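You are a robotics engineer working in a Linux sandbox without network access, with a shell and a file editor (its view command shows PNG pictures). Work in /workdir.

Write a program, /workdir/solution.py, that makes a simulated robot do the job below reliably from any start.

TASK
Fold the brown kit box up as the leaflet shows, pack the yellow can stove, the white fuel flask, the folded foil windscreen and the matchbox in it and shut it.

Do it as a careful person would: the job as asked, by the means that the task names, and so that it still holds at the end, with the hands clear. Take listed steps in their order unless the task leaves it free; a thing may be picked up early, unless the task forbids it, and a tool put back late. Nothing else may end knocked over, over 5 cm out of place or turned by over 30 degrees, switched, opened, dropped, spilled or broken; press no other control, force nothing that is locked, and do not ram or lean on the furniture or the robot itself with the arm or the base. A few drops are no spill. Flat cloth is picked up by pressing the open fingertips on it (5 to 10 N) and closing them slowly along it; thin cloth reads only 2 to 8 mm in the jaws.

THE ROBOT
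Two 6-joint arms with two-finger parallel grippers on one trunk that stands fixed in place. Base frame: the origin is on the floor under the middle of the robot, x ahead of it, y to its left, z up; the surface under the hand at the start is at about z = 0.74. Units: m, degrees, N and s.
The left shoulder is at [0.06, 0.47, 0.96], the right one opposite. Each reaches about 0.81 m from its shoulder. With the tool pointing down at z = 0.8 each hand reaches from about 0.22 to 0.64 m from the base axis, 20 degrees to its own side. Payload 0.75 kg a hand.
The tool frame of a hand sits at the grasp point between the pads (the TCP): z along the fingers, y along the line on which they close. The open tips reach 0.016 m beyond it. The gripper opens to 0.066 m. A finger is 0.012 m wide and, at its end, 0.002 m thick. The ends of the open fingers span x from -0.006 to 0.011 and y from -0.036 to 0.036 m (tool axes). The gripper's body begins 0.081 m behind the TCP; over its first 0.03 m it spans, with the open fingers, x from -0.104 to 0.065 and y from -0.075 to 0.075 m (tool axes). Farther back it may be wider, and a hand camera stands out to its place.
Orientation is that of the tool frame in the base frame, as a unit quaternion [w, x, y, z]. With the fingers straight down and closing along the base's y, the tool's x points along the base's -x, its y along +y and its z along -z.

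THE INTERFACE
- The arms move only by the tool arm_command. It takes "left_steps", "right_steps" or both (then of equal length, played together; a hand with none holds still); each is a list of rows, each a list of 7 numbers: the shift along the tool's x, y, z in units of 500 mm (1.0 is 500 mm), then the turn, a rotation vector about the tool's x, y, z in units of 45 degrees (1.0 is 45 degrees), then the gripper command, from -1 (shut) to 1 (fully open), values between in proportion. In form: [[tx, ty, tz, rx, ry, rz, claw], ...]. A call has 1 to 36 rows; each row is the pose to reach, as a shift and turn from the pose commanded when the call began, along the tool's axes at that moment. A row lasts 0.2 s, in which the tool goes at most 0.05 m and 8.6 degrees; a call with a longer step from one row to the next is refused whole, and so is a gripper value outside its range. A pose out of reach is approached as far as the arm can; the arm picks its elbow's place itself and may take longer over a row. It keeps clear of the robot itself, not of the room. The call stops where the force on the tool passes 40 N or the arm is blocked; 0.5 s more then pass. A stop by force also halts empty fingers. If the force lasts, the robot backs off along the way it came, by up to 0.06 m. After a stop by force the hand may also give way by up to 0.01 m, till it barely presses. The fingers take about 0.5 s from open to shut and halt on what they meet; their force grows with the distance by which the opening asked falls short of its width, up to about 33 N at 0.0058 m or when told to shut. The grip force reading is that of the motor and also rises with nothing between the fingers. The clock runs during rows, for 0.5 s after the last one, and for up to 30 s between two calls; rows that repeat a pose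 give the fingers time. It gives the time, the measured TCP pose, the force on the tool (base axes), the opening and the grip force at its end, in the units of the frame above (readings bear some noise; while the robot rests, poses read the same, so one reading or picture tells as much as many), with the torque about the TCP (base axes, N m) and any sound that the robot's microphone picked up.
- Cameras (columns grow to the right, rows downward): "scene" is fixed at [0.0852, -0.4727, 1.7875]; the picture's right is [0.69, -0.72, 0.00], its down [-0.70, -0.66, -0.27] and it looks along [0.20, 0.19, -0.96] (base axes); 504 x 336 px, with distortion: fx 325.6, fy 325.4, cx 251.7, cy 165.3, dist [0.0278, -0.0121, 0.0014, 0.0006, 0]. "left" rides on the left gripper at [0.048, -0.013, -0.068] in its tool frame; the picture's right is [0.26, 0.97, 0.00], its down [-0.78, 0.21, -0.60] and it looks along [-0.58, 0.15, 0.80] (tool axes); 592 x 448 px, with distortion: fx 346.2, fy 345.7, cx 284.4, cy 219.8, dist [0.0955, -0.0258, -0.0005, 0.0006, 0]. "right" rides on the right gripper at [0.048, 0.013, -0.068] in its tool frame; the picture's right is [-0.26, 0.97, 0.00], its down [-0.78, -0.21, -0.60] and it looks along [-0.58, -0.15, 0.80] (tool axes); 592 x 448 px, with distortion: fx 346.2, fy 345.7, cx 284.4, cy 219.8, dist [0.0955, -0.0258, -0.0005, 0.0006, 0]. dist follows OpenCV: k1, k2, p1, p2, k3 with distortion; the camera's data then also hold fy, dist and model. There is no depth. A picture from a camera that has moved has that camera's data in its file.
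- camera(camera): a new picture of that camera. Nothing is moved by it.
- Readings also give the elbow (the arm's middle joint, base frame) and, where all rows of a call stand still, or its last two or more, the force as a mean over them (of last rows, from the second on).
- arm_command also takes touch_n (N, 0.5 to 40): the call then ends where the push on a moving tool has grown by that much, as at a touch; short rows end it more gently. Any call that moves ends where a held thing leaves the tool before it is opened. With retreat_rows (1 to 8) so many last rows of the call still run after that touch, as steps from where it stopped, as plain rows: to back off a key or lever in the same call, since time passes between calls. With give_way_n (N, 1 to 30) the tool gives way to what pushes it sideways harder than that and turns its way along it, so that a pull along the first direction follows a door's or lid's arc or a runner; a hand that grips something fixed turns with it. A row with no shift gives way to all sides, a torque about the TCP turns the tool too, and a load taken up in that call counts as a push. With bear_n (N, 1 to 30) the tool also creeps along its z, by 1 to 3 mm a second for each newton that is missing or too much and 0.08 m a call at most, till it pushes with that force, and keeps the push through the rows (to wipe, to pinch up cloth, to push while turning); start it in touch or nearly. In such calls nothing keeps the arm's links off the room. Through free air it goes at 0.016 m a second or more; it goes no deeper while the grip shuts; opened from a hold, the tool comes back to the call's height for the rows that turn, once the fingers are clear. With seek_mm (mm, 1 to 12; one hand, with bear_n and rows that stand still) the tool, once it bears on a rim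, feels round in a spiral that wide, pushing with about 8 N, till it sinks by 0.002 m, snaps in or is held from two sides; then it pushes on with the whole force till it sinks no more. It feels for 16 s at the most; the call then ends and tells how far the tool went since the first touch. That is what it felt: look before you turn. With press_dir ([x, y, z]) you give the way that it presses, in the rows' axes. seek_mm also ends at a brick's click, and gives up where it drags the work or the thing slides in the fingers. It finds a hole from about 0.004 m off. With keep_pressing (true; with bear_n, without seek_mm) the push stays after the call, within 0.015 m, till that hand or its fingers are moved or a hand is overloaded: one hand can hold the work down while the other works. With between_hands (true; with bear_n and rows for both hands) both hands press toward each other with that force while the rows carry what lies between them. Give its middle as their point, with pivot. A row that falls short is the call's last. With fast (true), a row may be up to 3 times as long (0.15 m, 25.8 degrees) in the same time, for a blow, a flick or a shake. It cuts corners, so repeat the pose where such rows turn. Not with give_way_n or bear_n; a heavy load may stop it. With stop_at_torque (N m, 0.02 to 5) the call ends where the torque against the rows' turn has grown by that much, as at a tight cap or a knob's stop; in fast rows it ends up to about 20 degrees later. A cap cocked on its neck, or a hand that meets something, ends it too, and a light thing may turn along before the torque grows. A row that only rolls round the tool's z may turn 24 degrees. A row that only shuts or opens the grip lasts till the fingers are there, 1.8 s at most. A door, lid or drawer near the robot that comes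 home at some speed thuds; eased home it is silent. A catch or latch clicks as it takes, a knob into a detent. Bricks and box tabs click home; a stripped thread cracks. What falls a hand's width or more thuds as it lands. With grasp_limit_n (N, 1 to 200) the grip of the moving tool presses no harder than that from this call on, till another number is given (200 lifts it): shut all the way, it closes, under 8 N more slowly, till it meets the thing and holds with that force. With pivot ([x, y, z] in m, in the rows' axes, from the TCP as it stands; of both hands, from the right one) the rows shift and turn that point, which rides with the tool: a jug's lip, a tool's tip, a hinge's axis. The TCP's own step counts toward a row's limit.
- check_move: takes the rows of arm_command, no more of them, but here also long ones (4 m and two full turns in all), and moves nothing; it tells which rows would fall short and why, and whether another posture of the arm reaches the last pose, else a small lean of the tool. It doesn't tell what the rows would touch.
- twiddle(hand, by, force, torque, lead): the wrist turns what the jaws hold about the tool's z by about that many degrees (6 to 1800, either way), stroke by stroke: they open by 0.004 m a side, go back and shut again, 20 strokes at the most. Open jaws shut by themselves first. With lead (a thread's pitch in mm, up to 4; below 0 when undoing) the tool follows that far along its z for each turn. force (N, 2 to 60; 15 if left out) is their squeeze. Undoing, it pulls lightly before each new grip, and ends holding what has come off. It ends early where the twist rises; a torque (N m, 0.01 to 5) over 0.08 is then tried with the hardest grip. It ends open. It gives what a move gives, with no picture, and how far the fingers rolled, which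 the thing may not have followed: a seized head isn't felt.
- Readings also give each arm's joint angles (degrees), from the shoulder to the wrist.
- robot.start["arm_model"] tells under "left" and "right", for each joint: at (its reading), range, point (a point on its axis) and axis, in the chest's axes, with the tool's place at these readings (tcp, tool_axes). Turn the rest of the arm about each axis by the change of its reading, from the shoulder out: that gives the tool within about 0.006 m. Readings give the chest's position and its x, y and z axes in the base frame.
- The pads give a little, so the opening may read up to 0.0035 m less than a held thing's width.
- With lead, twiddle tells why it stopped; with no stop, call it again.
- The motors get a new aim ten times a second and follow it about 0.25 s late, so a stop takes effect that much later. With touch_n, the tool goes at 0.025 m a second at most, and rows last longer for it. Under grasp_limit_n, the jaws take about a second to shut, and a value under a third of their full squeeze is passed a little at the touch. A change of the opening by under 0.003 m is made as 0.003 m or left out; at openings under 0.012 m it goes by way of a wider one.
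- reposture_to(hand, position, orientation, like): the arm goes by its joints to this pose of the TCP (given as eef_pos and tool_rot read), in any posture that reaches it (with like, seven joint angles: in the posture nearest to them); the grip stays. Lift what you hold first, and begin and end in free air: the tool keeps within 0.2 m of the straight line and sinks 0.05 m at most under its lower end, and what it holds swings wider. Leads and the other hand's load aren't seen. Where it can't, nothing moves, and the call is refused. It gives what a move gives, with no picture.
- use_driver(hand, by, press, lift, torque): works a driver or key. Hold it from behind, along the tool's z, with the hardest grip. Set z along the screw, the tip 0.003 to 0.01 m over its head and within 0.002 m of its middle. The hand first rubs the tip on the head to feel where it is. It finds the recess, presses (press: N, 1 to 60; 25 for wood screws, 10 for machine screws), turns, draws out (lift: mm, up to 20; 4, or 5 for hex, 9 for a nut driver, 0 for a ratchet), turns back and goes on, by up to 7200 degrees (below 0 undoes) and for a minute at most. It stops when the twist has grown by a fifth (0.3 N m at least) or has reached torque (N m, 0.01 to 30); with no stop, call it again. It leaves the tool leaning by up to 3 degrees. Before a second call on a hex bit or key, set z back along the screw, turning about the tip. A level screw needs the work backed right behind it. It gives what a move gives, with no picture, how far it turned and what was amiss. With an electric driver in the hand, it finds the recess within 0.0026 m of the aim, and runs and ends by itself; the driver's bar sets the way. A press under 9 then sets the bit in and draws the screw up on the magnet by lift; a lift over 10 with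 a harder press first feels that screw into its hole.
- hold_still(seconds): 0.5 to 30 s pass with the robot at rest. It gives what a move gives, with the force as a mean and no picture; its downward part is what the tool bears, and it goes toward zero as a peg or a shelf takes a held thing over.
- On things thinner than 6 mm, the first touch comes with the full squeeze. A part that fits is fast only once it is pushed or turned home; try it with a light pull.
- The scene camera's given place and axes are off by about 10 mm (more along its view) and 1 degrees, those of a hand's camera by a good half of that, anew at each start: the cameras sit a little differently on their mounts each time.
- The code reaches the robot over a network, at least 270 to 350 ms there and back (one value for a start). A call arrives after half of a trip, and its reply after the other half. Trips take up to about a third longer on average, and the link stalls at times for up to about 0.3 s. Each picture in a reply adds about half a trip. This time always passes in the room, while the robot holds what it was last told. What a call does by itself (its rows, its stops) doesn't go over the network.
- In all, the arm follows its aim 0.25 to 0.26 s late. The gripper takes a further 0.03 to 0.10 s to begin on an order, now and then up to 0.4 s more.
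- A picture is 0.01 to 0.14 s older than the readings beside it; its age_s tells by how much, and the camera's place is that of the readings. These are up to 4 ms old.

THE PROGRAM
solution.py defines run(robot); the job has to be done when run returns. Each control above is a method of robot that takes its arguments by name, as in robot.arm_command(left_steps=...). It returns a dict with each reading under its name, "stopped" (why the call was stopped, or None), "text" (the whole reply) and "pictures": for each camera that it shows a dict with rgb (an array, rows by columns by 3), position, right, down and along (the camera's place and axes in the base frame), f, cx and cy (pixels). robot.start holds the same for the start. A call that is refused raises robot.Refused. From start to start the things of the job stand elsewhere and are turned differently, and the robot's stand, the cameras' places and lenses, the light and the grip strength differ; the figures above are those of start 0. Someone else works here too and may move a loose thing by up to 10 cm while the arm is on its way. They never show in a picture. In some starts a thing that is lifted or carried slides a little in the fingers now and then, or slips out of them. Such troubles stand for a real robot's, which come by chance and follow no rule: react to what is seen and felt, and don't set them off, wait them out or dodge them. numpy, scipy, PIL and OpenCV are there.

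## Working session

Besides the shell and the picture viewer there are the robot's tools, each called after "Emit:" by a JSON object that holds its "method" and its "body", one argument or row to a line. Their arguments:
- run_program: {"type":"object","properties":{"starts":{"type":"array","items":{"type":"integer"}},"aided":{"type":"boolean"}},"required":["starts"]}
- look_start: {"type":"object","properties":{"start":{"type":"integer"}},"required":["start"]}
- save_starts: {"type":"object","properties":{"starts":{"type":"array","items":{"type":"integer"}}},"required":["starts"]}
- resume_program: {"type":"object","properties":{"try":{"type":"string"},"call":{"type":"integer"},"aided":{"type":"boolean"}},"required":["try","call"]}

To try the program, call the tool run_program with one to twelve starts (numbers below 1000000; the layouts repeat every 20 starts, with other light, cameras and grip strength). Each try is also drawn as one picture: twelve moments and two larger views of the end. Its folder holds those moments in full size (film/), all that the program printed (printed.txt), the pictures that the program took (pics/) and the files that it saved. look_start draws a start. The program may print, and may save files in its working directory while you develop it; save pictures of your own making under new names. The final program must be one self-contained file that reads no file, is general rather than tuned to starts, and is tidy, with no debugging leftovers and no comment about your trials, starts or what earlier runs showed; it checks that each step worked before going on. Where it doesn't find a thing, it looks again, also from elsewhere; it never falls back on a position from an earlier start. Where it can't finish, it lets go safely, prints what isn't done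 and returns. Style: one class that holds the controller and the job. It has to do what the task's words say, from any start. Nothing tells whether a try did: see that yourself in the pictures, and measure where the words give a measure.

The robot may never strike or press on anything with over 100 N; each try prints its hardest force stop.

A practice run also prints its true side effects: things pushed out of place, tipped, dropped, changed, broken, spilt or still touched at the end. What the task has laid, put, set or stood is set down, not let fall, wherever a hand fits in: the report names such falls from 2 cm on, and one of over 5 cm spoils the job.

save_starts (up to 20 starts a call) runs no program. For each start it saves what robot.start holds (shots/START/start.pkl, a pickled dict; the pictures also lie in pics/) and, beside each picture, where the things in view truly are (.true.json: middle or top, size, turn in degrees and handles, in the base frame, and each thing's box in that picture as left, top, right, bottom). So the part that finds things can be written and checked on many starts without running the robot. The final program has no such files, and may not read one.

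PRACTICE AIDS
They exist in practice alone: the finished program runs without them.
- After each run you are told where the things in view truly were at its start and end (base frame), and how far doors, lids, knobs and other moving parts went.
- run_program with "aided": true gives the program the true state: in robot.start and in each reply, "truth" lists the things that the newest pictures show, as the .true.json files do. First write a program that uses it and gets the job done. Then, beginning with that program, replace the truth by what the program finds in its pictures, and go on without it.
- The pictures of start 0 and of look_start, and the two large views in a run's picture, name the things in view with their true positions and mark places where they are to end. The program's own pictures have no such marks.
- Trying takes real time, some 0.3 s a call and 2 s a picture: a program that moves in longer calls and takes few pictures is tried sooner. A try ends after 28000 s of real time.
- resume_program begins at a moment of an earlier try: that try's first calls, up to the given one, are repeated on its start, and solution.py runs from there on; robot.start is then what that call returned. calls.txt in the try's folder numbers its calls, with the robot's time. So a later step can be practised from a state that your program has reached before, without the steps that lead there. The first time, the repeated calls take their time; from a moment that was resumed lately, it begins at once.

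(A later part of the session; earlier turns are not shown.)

```bash
cd /workdir && cat src/p6_pack.py src/p7_lid.py src/d_log.py; cat ed.py; cat last.sh
```

```text
    # ------------------------------------------------------------------ packing
    def grip_pose(self, name, foot, yaw, pitch, roll=0):
        """The tool round a good, closing across the direction yaw, its tips just clear of what the good stands on."""
        axes = rot(Z, yaw) @ rot(X, roll) @ rot(Y, pitch) @ DOWN
        low = max(GOODS[name][0][2] - .028, .004) + np.abs(np.sin(np.radians([pitch, roll]))) @ [.005, .025]
        return foot + Z * low - axes @ [.0025, 0, TIP - .004 * abs(pitch) / 45], axes

    def reach_cost(self, hand, p, axes):
        """How awkward a pose is for the arm, with room to look and to lift; infinite out of reach."""
        places = p, p + Z * .08, p - axes @ [-.022, 0, .095]
        qs = [inverse(hand, place, axes) for place in places]
        margin, nearest = min(map(joint_margin, qs)), np.min(places, 0)[0] + min((BODY @ axes[0]).min(), -.04)
        return np.inf if margin < 2 or min(q[4] for q in qs) < 18 or nearest < STAND else 20 / margin

    def grip_cost(self, hand, name, *grip):
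        """As reach_cost; infinite, too, where the gripper's body would touch the board or another good."""
        p, axes = self.grip_pose(name, *grip)
        for point in p + BODY @ axes.T:
            if point[2] < TABLE + BOARD[2] + .012 or any(
                    point[2] < foot[2] + GOODS[other][0][2] + .008 and self.gap(other, point) < .03
                    for other, (foot, _) in self.goods.items() if other != name):
                return np.inf
        return self.reach_cost(hand, p, axes)

    def width(self, name, turn):
        """How wide a good is for fingers that are so far turned from closing across it."""
        return GOODS[name][0][1 - round(turn / 90) % 2]

    def grips(self, hand, name, turns, pitches, rolls):
        """The ways in which the hand can take the good: (cost, turn, pitch, roll), the best first.
        A good that lies a little askew between the fingers is turned square as they close."""
        (foot, yaw), ways = self.goods[name], []
        for turn in range(0, 360, 15) if name == 'stove' else turns:
            room = self.finger_room(name, foot, yaw + turn, self.width(name, turn))
            if self.width(name, turn) < OPEN - .005 and room > .003:
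                for pitch, roll in itertools.product(pitches, rolls):
                    cost = self.grip_cost(hand, name, foot, yaw + turn, pitch, roll) + 2 * (turn % 90 > 0 and name != 'stove')
                    ways.append((cost + abs(pitch) / 10 + abs(roll) / 2 + .01 / room, turn, pitch, roll))
        return sorted(way for way in ways if way[0] < np.inf)

    def finger_room(self, name, foot, yaw, width):
        """How far the opened fingers stay from the other goods."""
        across = rot(Z, yaw)[:, 1] * (min(width + .018, OPEN) / 2 + .004)
        return min(self.gap(other, foot + side * across) for other in self.goods if other != name for side in (-1, 1))

    def gap(self, name, point):
        """How far a point is from a good, seen from above."""
        foot, yaw = self.goods[name]
        if name == 'stove':
            return np.linalg.norm((point - foot)[:2]) - GOODS[name][0][0] / 2
        return np.linalg.norm(np.maximum(np.abs((point - foot) @ rot(Z, yaw))[:2] - np.array(GOODS[name][0][:2]) / 2, 0))

    def take(self, hand, name, turn, pitch, roll):
        """Pick the good up; returns whether it is in the hand."""
        def pose():
            foot, yaw = self.goods[name]
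            return self.grip_pose(name, foot, yaw + turn, pitch, roll)

        (_, _, height), force = GOODS[name]
        width, (p, axes) = self.width(name, turn), pose()
        self.rise(hand)
        for _ in range(3):
            self.swing(hand, self.goods[name][0] + Z * height - axes @ [-.022, 0, .095], axes, OPEN)
            aimed = p
            self.mislaid = not self.spot(hand, name)
            if self.mislaid or self.reach_cost(hand, *pose()) == np.inf:
                return False
            p, axes = pose()
            if np.linalg.norm(p - aimed) < .012:
                break
        self.move(hand, (p + Z * (min(height, .028) + .007), axes, min(width + .018, OPEN)), step=.015)
        self.settle(hand)
        stopped = self.move(hand, (p, axes), step=.008, rest=1)
        if not stopped and self.pose(hand)[0][2] < p[2] + .011:
            self.settle(hand, .003, 2)
        self.say('down', hand)
        if not stopped and self.pose(hand)[0][2] < p[2] + .007:
            self.move(hand, (None, None, 0), grasp_limit_n=force, rest=6)
            self.say('gripped', hand)
            if abs(self.reply[hand + '_width'] - width + .001) < .005:
                self.move(hand, ([*p[:2], CARRY],), step=.015, carrying=True)
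                return self.holds(hand, width)
        self.move(hand, (None, None, min(width + .018, OPEN)), rest=2)
        return False

    def holds(self, hand, width):
        """Whether the good is still between the fingers."""
        self.mislaid = self.reply[hand + '_width'] < width - .008
        return not self.mislaid

    def put(self, hand, name, foot, yaw, turn, pitch):
        """Set the good down with its length at yaw."""
        width, (p, axes) = self.width(name, turn), self.grip_pose(name, foot, yaw + turn, pitch)
        self.swing(hand, [*p[:2], CARRY], axes)
        self.settle(hand, .002)
        if not self.holds(hand, width):
            return
        self.move(hand, (p + Z * .03,), step=.012)
        self.settle(hand, .002, 1)
        self.move(hand, (p - Z * .001,), step=.006, rest=1)
        self.say('set', hand)
        if self.holds(hand, width):
            self.goods[name] = foot, yaw + (turn + 45) % 90 - 45
        self.move(hand, (None, None, min(width + .012, OPEN)), rest=3)
        self.move(hand, (p + Z * .03,), ([*p[:2], CARRY],), step=.015)

    def free_spots(self, name):
        """Places between the arms, wholly on the board or off it, that leave the good room all round."""
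        radius = np.hypot(*GOODS[name][0][:2]) / 2 + .008
        spots = [self.ground(np.array([x, y, 0])) for x in np.arange(.32, .47, .02) for y in np.arange(-.2, .11, .02)]
        spots = [spot for spot in spots if abs(self.off_board(spot)) > radius
                 and np.linalg.norm((spot - SHOULDER['right'])[:2]) < .58
                 and np.abs((spot - self.origin) @ self.axes)[:2].max() > .12 + radius
                 and all(self.gap(other, spot) > radius + .005 for other in self.goods if other != name)]
        return sorted(spots, key=lambda spot: max(np.linalg.norm(spot - SHOULDER[hand]) for hand in HANDS))[:6]

    def relay_plan(self, name):
        """The cost, hand, grip and place of the best way to bring a good to where the right hand reaches it well."""
        def second_cost(spot, yaw):
            return min(self.grip_cost('right', name, spot, yaw + turn, 0) for turn in (0, 180))

        turns = [square + skew for square in range(0, 360, 90) for skew in (0, -15, 15)]
        places = [(second_cost(spot, yaw), spot, yaw) for spot in self.free_spots(name) for yaw in range(0, 360, 30)
                  if self.finger_room(name, spot, yaw, self.width(name, 0)) > .008]
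        plans = [(cost + second + self.grip_cost(hand, name, spot, yaw + turn, pitch),
                  hand, (name, turn, pitch, roll), (name, spot, yaw, turn, pitch))
                 for hand, pitch in itertools.product(HANDS, range(-50, 51, 5))
                 for cost, turn, _, roll in self.grips(hand, name, turns, [pitch], (0, -6, 6))[:2]
                 for second, spot, yaw in places if second < np.inf]
        return min(plans, key=lambda plan: plan[0], default=(np.inf, None, None, None))

    def pack_one(self):
        """Bring a good to its berth, or else nearer to the right arm."""
        def berth(name, flip):
            return name, self.at(*BERTHS[name], CARD), self.state[PLACE][2] + flip

        ways = [(cost + self.reach_cost('right', *self.grip_pose(*berth(name, flip), pitch)), name, turn, pitch, flip)
                for name in self.loose_goods() for flip in (0, 180)
                for cost, turn, pitch, _ in self.grips('right', name, (0, 180), (-10, 0, 10), [0])]
        if ways and min(ways)[0] < np.inf:
            _, name, turn, pitch, flip = min(ways)
            self.park('left')
            self.locate()
            if self.take('right', name, turn, pitch, 0):
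                self.put('right', *berth(name, flip), 0, pitch)
            return
        cost, hand, grip, place = min(map(self.relay_plan, self.loose_goods()), key=lambda plan: plan[0])
        if cost == np.inf:
            raise Trouble('out of reach: ' + ', '.join(self.loose_goods()))
        self.park(OTHER[hand])
        if self.take(hand, *grip):
            self.put(hand, *place)

    def loose_goods(self):
        return [name for name, (foot, _) in self.goods.items() if np.abs((foot - self.origin) @ self.axes)[:2].max() > .08]

    def pack(self):
        for _ in range(30):
            if self.mislaid or not self.loose_goods():
                self.survey()
                if not self.loose_goods():
                    return
            self.pack_one()
        raise Trouble('the goods are not all packed')

    # ------------------------------------------------------------------ the lid
    def on_lid(self, back, lid, along=.1825, out=0):
        """A point so far along the lid and off its outer face, with the back wall and the lid at these angles."""
        b, f = np.radians([back, back + lid])
        return self.at(0, -.0965 - .053 * np.cos(b) - along * np.cos(f) - out * np.sin(f),
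                       CARD / 2 + .053 * np.sin(b) + along * np.sin(f) - out * np.cos(f))

    def hold_pose(self, back=0):
        """The left hand round the near side wall, leaning toward its own shoulder."""
        r = self.axes @ rot(X, -47)
        return self.at(-.0965, .05, .038) + r[:, 2] * (TIP + back), r @ tool_frame(-Z, X)

    def hold_box(self):
        self.swing('right', PARK['right'] + Z * .11, DOWN, OPEN)
        p, r = self.hold_pose(.07)
        self.swing('left', p + Z * .04, r, .05)
        self.move('left', (p, r))
        self.settle('left')
        self.move('left', self.hold_pose(), step=.01, rest=1)
        self.move('left', (None, None, 0), grasp_limit_n=200, rest=3)
        self.move('left', (None, None, None, -Z * 10), rest=1)
        self.say('holding', 'left')

    def let_box_go(self):
        self.move('left', (None, None, .03, np.zeros(3)), (None,), (self.aim('left')[0] + Z * .02,),
                  (self.hold_pose(.05)[0] + Z * .04,), (self.hold_pose(.12)[0] + Z * .04,), step=.02)

    def raise_back(self):
        """Lift the lid by its flap till the back wall stands, and let it sink to where it stays."""
        self.locate((0, -.15), .34)
        flap = self.angle('flap')

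        def pose(total, height=.024):
            back = np.interp(total, [0, 40, 112], [0, 26, 80])
            r = self.axes @ rot(X, -min(total + flap - 90, 48))
            return self.on_lid(back, total - back) + r[:, 2] * (height + TIP), r @ tool_frame(-Z, Y) @ turn

        turn = np.eye(3)
        turn = self.best_turn([pose(a) for a in range(0, 113, 16)])
        self.go_over(*pose(0, .07), .04)
        self.move('right', pose(0, .07), pose(0))
        self.move('right', (None, None, 0), grasp_limit_n=12, rest=3)
        for part in np.array_split(np.arange(4, 113, 4), 3):
            self.move('right', *[pose(a) for a in part], step=.012, rest=1)
            self.pic('scene'); self.say(f'raised {part[-1]}')
        self.wait(10)
        self.move('right', *[pose(a) for a in np.arange(112, 55, -4)], step=.012)
        self.move('right', (None, None, .03), rest=2)
        self.move('right', pose(56, .08), (pose(56, .08)[0] + Z * .04,))
        self.pic('scene'); self.say('released')
        self.expect({'back wall': 36, 'lid': 10, 'flap': 71}, 8)

    def shut_lid(self):
        """Push the lid over from behind, tuck the flap with the other finger and press it home."""
        self.locate((0, -.08), .38)
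        self.outward = -self.axes[:, 1]
        back, lid = self.angle('back wall'), self.angle('lid')

        def pose(back, lid, tilt=-42, wide=0, along=.152, out=.003):
            return *self.tip_pose(self.on_lid(back, lid, along, out), tilt, wide / 2), wide

        self.turn = np.eye(3)
        self.turn = self.best_turn([pose(*a)[:2] for a in ((back, lid), (90, 54), (90, 54, 5), (90, 81, 46))])
        p, r, _ = pose(back, lid, along=.2, out=.05)
        self.swing('right', [*p[:2], TABLE + .3], r, 0)
        self.move('right', (p, r), pose(back, lid, along=.11, out=.03))
        self.say('behind')
        pushing = [pose(back + (90 - back) * s, lid + (40 - lid) * s, along=.11 + .025 * s) for s in np.linspace(0, 1, 10)]
        pushing += [pose(90, 47, along=.144), pose(90, 54)]
        forking = [pose(90, 54, -42, w) for w in np.linspace(0, .064, 9)] + [pose(90, 54, t, .064) for t in range(-40, 7, 5)]
        self.move('right', *pushing, step=.012)
        self.pic('scene'); self.say('54')
        self.move('right', *forking, rest=1)
        self.pic('scene', 'right'); self.say('forked')
        self.move('right', *[pose(90, 54, np.interp(w, [.033, .046], [19, 5]), w) for w in np.linspace(.064, .033, 11)],
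                  rest=1, grasp_limit_n=10)
        self.say('tucked')
        self.let_box_go()
        self.say('left off')
        way = [pose(90, a, a - 35, np.interp(a, [54, 72], [.03, .021]), np.interp(a, [54, 72], [.152, .158]))
               for a in (*range(57, 82, 3), 81)]
        self.play({'right': self.line('right', way, .012, 6),
                   'left': self.line('left', [(self.aim('left')[0] + [0, .2, .06],)], .04, 6)})
        self.pic('scene', 'right'); self.say('in')
        self.park('left')
        if self.above_aim('right') > .009:
            self.move('right', *way[::-1], *forking[::-1], *pushing[::-1], (p, r), ([*p[:2], TABLE + .3],), step=.012)
            return False
        self.move('right', *[pose(90, 81, t, w) for t, w in zip(np.linspace(46, 0, 10), np.linspace(.034, .04, 10))], rest=1)
        self.pic('scene'); self.say('level')
        self.move('right', *[pose(90, 81, -3, w) for w in np.linspace(.04, .016, 5)], pose(90, 90, -3, .016), step=.006, rest=1)
        self.pic('scene'); self.say('down')
        self.wait(15)
        self.move('right', (None, None, None, np.zeros(3)), (self.aim('right')[0] + Z * .1,), step=.005)
        self.pic('scene', 'right'); self.say('off')
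        return True

    def stays_shut(self):
        """Look at the lid and press it down where it is ajar; returns False if it has sprung open."""
        for bearing in (0, 70, -50, 30):
            self.expect({'back wall': 88, 'flap': 88, 'far wing': 91, 'near wing': 91,
                         'far back ear': 89, 'near back ear': 89}, 1.5)
            self.expect({'lid': 90}, 12)
            self.doubt(PLACE, [.008, .015, 2.5])
            picture = self.look('right', self.origin, .36, bearing)
            if self.find_good([picture], 'stove', self.origin, .075)[0] > .4:
                return False
            if self.follow(picture):
                if self.angle('back wall') + self.angle('lid') > 177:
                    return True
                p = self.at(0, .055, .058 + TIP)
                self.go_over(p, DOWN, 0, .2)
                self.move('right', (p,), step=.01)
                self.wait(20)
                self.move('right', (p + Z * .1,), step=.008)
        raise Trouble('the lid is not seen to lie level')

    def close(self):
        for _ in range(4):
            self.place_box(MEETING_PLACE, (.012, .02), (0, 0), .36)
            self.hold_box()
            if self.angle('back wall') < 15:
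                self.raise_back()
            if self.shut_lid() and self.stays_shut():
                return
            self.expect({'back wall': 42, 'lid': 36}, 15)
            self.expect({'flap': 73}, 6)
        raise Trouble('the lid is not shut')

    # ------------------------------------------------------------------ the job
    def fold_sides(self):
        self.fold_up('far side', WALL_PLACE, (.0965, .065), X, .0525, 84, 160)
        self.fold_up('near side', SIDE_PLACE, (-.0965, .02), -X, .0525, 84, 160)

    def fold_ears(self):
        for side, end in ((1, 1), (1, -1), (-1, -1), (-1, 1)):
            self.fold_ear(side, end)

    def fold_lid_edges(self):
        self.fold_up('flap', LID_PLACE, (0, -.332), -Y, .0455, 88, 170)
        self.fold_up('far wing', LID_PLACE, (.092, -.255), X, .0425, 92, 170)
        self.fold_up('near wing', WING_PLACE, (-.092, -.255), -X, .0425, 92, 170)
import pickle
SHORT={'front wall':'F','wall top':'T','inner wall':'I','right side':'SR','left side':'SL','right front ear':'eRF','left front ear':'eLF','right back ear':'eRB','left back ear':'eLB','back wall':'B','lid':'L','left lid wing':'wL','right lid wing':'wR','lid flap':'fl'}
SH='floor SL SR eLF eLB eRF eRB F T I B L wL wR fl'.split()
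class Spy:
    def __init__(s,robot):
        s.r=robot; s.start=robot.start; s.Refused=robot.Refused; s.log=[dict(robot.start,call='start',n=0)]; s.th={}; s.shown={}; s.out=open('out.txt','w'); s.note(robot.start); s.owner=None
    def note(s,o):
        s.last=o
        for t in o.get('truth') or []: s.th[t['name']]=t
    def __getattr__(s,name):
        f=getattr(s.r,name)
        def g(**k):
            o=f(**k); s.note(o); s.log.append(dict({a:b for a,b in o.items() if a!='text'},call=name,n=len(s.log),args={a:b for a,b in k.items() if not a.endswith('steps')},snap=s.owner.dump() if s.owner else None)); return o
        return g
    def angles(s):
        return ' '.join(f"{SHORT[t['name'][14:]]}={t['now']:.0f}" for t in sorted(s.last.get('truth') or [],key=lambda t:list(SHORT).index(t['name'][14:]) if t['name'][14:] in SHORT else 0) if 'now' in t and t['name'][14:] in SHORT and abs(t['now'])>1.4 and (abs(t['now']-s.shown.get(t['name'],0))>1.2 and not s.shown.update({t['name']:t['now']})))
    def wall(s):
        T={t['name'][14:]:t for t in s.last.get('truth') or [] if t['name'].startswith('brown')}
        if 'front wall' in T or 'wall top' not in T or '' not in T: return ''
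        b=T['']; t=T['wall top']; d=rot(Z,180-b['yaw'])@(np.array(t['centre'])-b['centre'])
        return 'F~%.0f z%.0f'%(np.degrees(np.arctan2(d[2]-(b['centre'][2]-.7415),d[1]-.0965)),(b['centre'][2]-.7415)*2e3)
class Dev(KitBoxPacker):
    def dump(s): return dict(state=s.state.copy(),spread=s.spread.astype(np.float32),lag=dict(s.lag),target=dict(s.target),command=dict(s.command),goods=dict(s.goods),board=s.board,card_tone=dict(s.card_tone),trim=dict(s.trim),push=dict(s.push),opening=dict(s.opening),mount=s.mount,adrift=set(s.adrift),gauge=s.gauge,folded=set(s.folded))
    def tbox(s):
        t=s.robot.th['brown kit box']; return np.array([*t['centre'][:2],.74]),rot(Z,t['yaw']-180)
    def say(s,tag='',h='right'):
        o=s.reply; t=s.robot.th.get('brown kit box',dict(centre=[0]*3,yaw=0,tilt=0)); e=(s.pose(h)[0]-s.aim(h)[0])*1e3
        ex=[f'{k}:{v}' for k,v in o.items() if k not in s.robot.start and 'allow a turn' not in k and 'mean' not in k and 'so far' not in k]
        f=lambda v,n=0:'['+' '.join(f'{a:.{n}f}' for a in v)+']'
        print(f"#{len(s.robot.log)-1} {tag} e{f(e)} F{f(o[h+'_contact_force'])} w{o[h+'_width']*1e3:.1f}/{o[h+'_finger_force']:.0f} b{f(np.array(t['centre'][:2])*1e3)}{(t['yaw'])%360-180:.0f}"+(f" TILT{t['tilt']:.0f}" if t.get('tilt',0)>1.5 else ''),s.robot.angles(),s.robot.wall(),s.depth(),*[x[-110:][:75] for x in ex],file=s.robot.out,flush=True)
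    def depth(s):
        T={t['name'][14:]:t for t in s.robot.last.get('truth') or [] if t['name'].startswith('brown')}
        if not getattr(s,'rolling',0) or 'inner wall' not in T: return ''
        t=T['inner wall']; a=np.array(t['pivot']); e=a+.05*unit(np.array(t['centre'])-a); p,r=s.pose('right'); n=np.sign(r[:,1]@s.outward)
        f=lambda x:'%.0f,%.0f'%((x-p)@r[:,1]*n*1e3,(TIP-(x-p)@r[:,2])*1e3)
        return f'E{f(e)} A{f(a)} t{np.degrees(np.arcsin(r[:,2]@s.outward)):.0f}'
    def tips(s,tag):
        p,r=s.pose('right'); w=s.reply['right_width']; n=s.outward; o,B=s.tbox(); i,u=s.tip_now(-w/2)-o,s.tip_now(w/2)-o
        print(f"  {tag} t{np.degrees(np.arcsin(r[:,2]@n)):.1f} q{s.reply['right_wrist_torque']@np.cross(n,Z):.1f} F{s.reply['right_contact_force'][2]:.0f} i{i@n*1e3:.1f},{i[2]*1e3:.1f} o{u@n*1e3:.1f},{u[2]*1e3:.1f} g{s.reply['right_finger_force']:.0f}",'STOP' if s.reply['stopped'] else '',end=';',file=s.robot.out)
    oracle=False; gauge=np.zeros(3)
    def true_angles(s):
        T={t['name'][14:]:t for t in s.robot.last.get('truth') or [] if t['name'].startswith('brown')}
        return {n:T[k]['now'] for n in NAMES for k in [n.replace('far ','left ').replace('near ','right ').replace('wing','lid wing').replace('flap','lid flap')] if k in T and 'now' in T[k]}
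    def track(s,*a):
        r=KitBoxPacker.track(s,*a); s.sc.append(f'{r:.2f}'[1:]); return r
    def follow(s,pic,*a):
        v=s.vague(); s.robot.log[-1].setdefault('prior',(s.state.copy(),s.spread.copy())); t=s.robot.th.get('brown kit box'); A=s.true_angles(); s.lastpic=pic; p0=s.state.copy(); s.sc=[]
        ok=KitBoxPacker.follow(s,pic,*a); s.robot.log[-1]['post']=s.state.copy()
        tp=np.r_[t['centre'][:2],t['yaw']%360-180]+s.gauge if t else p0[PLACE]; pe=(p0[PLACE]-tp)*[1e3,1e3,1]; e=(s.state[PLACE]-tp)*[1e3,1e3,1]
        if t and ok and not s.started: s.gauge=s.gauge+s.state[PLACE]-tp
        d=' '.join(f"{SH[i]}:{x:.0f}/{A.get(n,np.nan):.0f}" for i,(n,x) in enumerate(zip(NAMES,s.state[FOLDS])) if n in v or abs(x-A.get(n,p0[FOLDS][i]))>9.5).replace('/nan','')
        print(f"V#{len(s.robot.log)-1} {pic['hand'][0]} {' '.join(s.sc)}{'' if ok else '!'} p{pe[0]:.0f},{pe[1]:.0f},{pe[2]:.0f} e{e[0]:.1f},{e[1]:.1f},{e[2]:.1f} {d}",*(['VAGUE']+s.vague() if s.vague() else []),file=s.robot.out,flush=True)
        return ok
    started=False
    def locate(s,*a,**k):
        try: KitBoxPacker.locate(s,*a,**k)
        except Trouble:
            if not (s.oracle and s.robot.th): raise
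            print('WRONG lost',file=s.robot.out)
        t=s.robot.th.get('brown kit box')
        if s.oracle and t and any(x['name']=='brown kit box' for x in s.robot.last['truth']):
            tp=np.r_[t['centre'][:2],t['yaw']%360-180]+s.gauge
            if np.abs((s.state[PLACE]-tp)/[.006,.006,2]).max()>1: print('WRONG place',file=s.robot.out); s.forget(PLACE,tp,[.004,.004,1.5]); s.follow(s.lastpic)
        bad={n:x for n,x in s.true_angles().items() if abs(x-s.angle(n))>12 and n not in('wall top','inner wall') and 'front ear' not in n or abs(x-s.angle(n))>25}
        if s.oracle and bad: print('WRONG',*bad,file=s.robot.out); s.expect(bad,2); s.follow(s.lastpic)
    NAMES={'stove':'yellow can stove','flask':'white fuel flask','windscreen':'folded foil windscreen','matchbox':'matchbox'}
    def sayg(s,name,score,foot,yaw):
        t=s.robot.th.get(s.NAMES[name],dict(centre=np.zeros(3),yaw=0)); e=(foot-t['centre'])*1e3
        print(f"G#{len(s.robot.log)-1} {name} {score:.2f} at {foot[0]:.3f},{foot[1]:.3f} e{e[0]:.0f},{e[1]:.0f},{(yaw-t['yaw']+90)%180-90:.0f}",file=s.robot.out,flush=True)
    quiet=True
    def pic(s,*cams):
        for c in () if s.quiet else cams: s.robot.camera(camera=c)
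def run(robot):
    spy=Spy(robot); c=Dev(spy); spy.owner=c
    try: job(c)
    except Trouble as e: print('TROUBLE',e); print('TROUBLE',e,file=spy.out,flush=True)
    except Exception:
        import traceback; traceback.print_exc(file=spy.out); print(traceback.format_exc()[-400:]); spy.out.flush()
    finally:
        P=[(o['n'],k,p.pop('rgb')) for o in spy.log for k,p in (o.get('pictures') or {}).items()]
        for i in range(0,len(P),40): pickle.dump(P[i:i+40],open(f'rgb{i//40}.pkl','wb'))
        pickle.dump(spy.log,open('log.pkl','wb'))
def sub(f,a,b,n=1):
    f='/workdir/src/'+[x for x in __import__('os').listdir('/workdir/src') if x.startswith(f)][0]
    s=open(f).read(); assert s.count(a)>=1,(f,a); open(f,'w').write(s.replace(a,b) if n==0 else s.replace(a,b,n))
def meth(f,name,new):
    """replace a method"""
    import re
    f='/workdir/src/'+[x for x in __import__('os').listdir('/workdir/src') if x.startswith(f)][0]
    s=open(f).read(); a=s.index(f'    def {name}('); m=re.search(r'\n\n    (def |# --|@)',s[a:]); b=a+m.start()+1 if m else len(s)
    new=new.strip('\n')+'\n' if new else ''
    open(f,'w').write(s[:a]+new+(s[b:] if new else s[b+1:]))
#!/bin/bash
# usage: last.sh [k]  -> out.txt of the k-th last run
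cd /workdir; d=$(ls -d runs/* | tail -${1:-1} | head -1); echo "== $d"; cat $d/out.txt
```

```bash
cd /workdir && ls runs | tail -8; d=$(ls -d runs/*131* | tail -1); cat $d/out.txt | cut -c1-200 | head -40
```

```text
102_start32
102_start67
103_start122
103_start136
103_start149
104_start131
104_start138
104_start145
V#7 r .91 p-32,-14,-1 e-3.1,-4.6,-1.0 
V#9 r .90 p0,0,0 e4.4,-1.6,-0.0 
V#11 r .85 p0,0,0 e1.3,0.2,0.3 
V#13 r .91 p0,0,0 e1.0,1.7,-0.1 
V#15 r .85 p0,0,0 e-0.0,-0.1,0.2 
V#18 r .88 p0,0,0 e0.4,-0.5,-0.2 
V#20 r .83 .83 .83 p0,0,0 e0.2,0.1,0.0 
V#23 l .92 p0,0,0 e0.0,0.1,-0.0 
V#25 l .87 p0,0,0 e-2.0,3.0,0.6 
V#27 l .93 p0,0,0 e0.2,-0.2,-0.1 
#29 STEP fold_sides e[-1 -1 -2] F[5 1 0] w65.9/0 b[322 -282]-21   
V#31 r .91 p0,0,0 e0.4,0.8,-0.0 
#40 slid e[-5 6 -12] F[-8 5 2] w0.0/26 b[322 -282]-21   
V#44 r .39 .38 .91 p108,-96,15 e0.6,0.3,-0.1 
#53 slid e[-12 4 -21] F[-9 3 2] w0.0/25 b[322 -282]-21   
V#57 r .35 .39 .90 p108,-97,15 e0.9,0.6,-0.1 
#66 slid e[-13 5 -22] F[-9 3 2] w0.0/26 b[322 -282]-21   
V#70 r .34 .35 .91 p108,-96,15 e0.7,0.8,-0.1 
#79 slid e[-14 5 -23] F[-7 4 2] w0.0/24 b[322 -282]-21   
V#83 r .36 .39 .91 p107,-97,15 e0.8,0.6,-0.1 
#92 slid e[-11 1 -16] F[-9 3 2] w0.0/26 b[322 -282]-21   
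V#96 r .34 .37 .90 p108,-97,15 e1.0,0.7,-0.1 
#105 slid e[-13 3 -21] F[-8 5 1] w0.0/26 b[322 -282]-21   
V#109 r .35 .36 .92 p108,-97,15 e0.9,0.8,-0.2 
#118 slid e[-7 4 -10] F[-8 5 2] w0.0/26 b[322 -282]-21   
V#122 r .35 .36 .92 p109,-96,15 e1.1,0.7,-0.1 
#131 slid e[-12 4 -21] F[-8 3 3] w0.0/25 b[322 -282]-21   
TROUBLE the box does not slide to where it can be worked on
```

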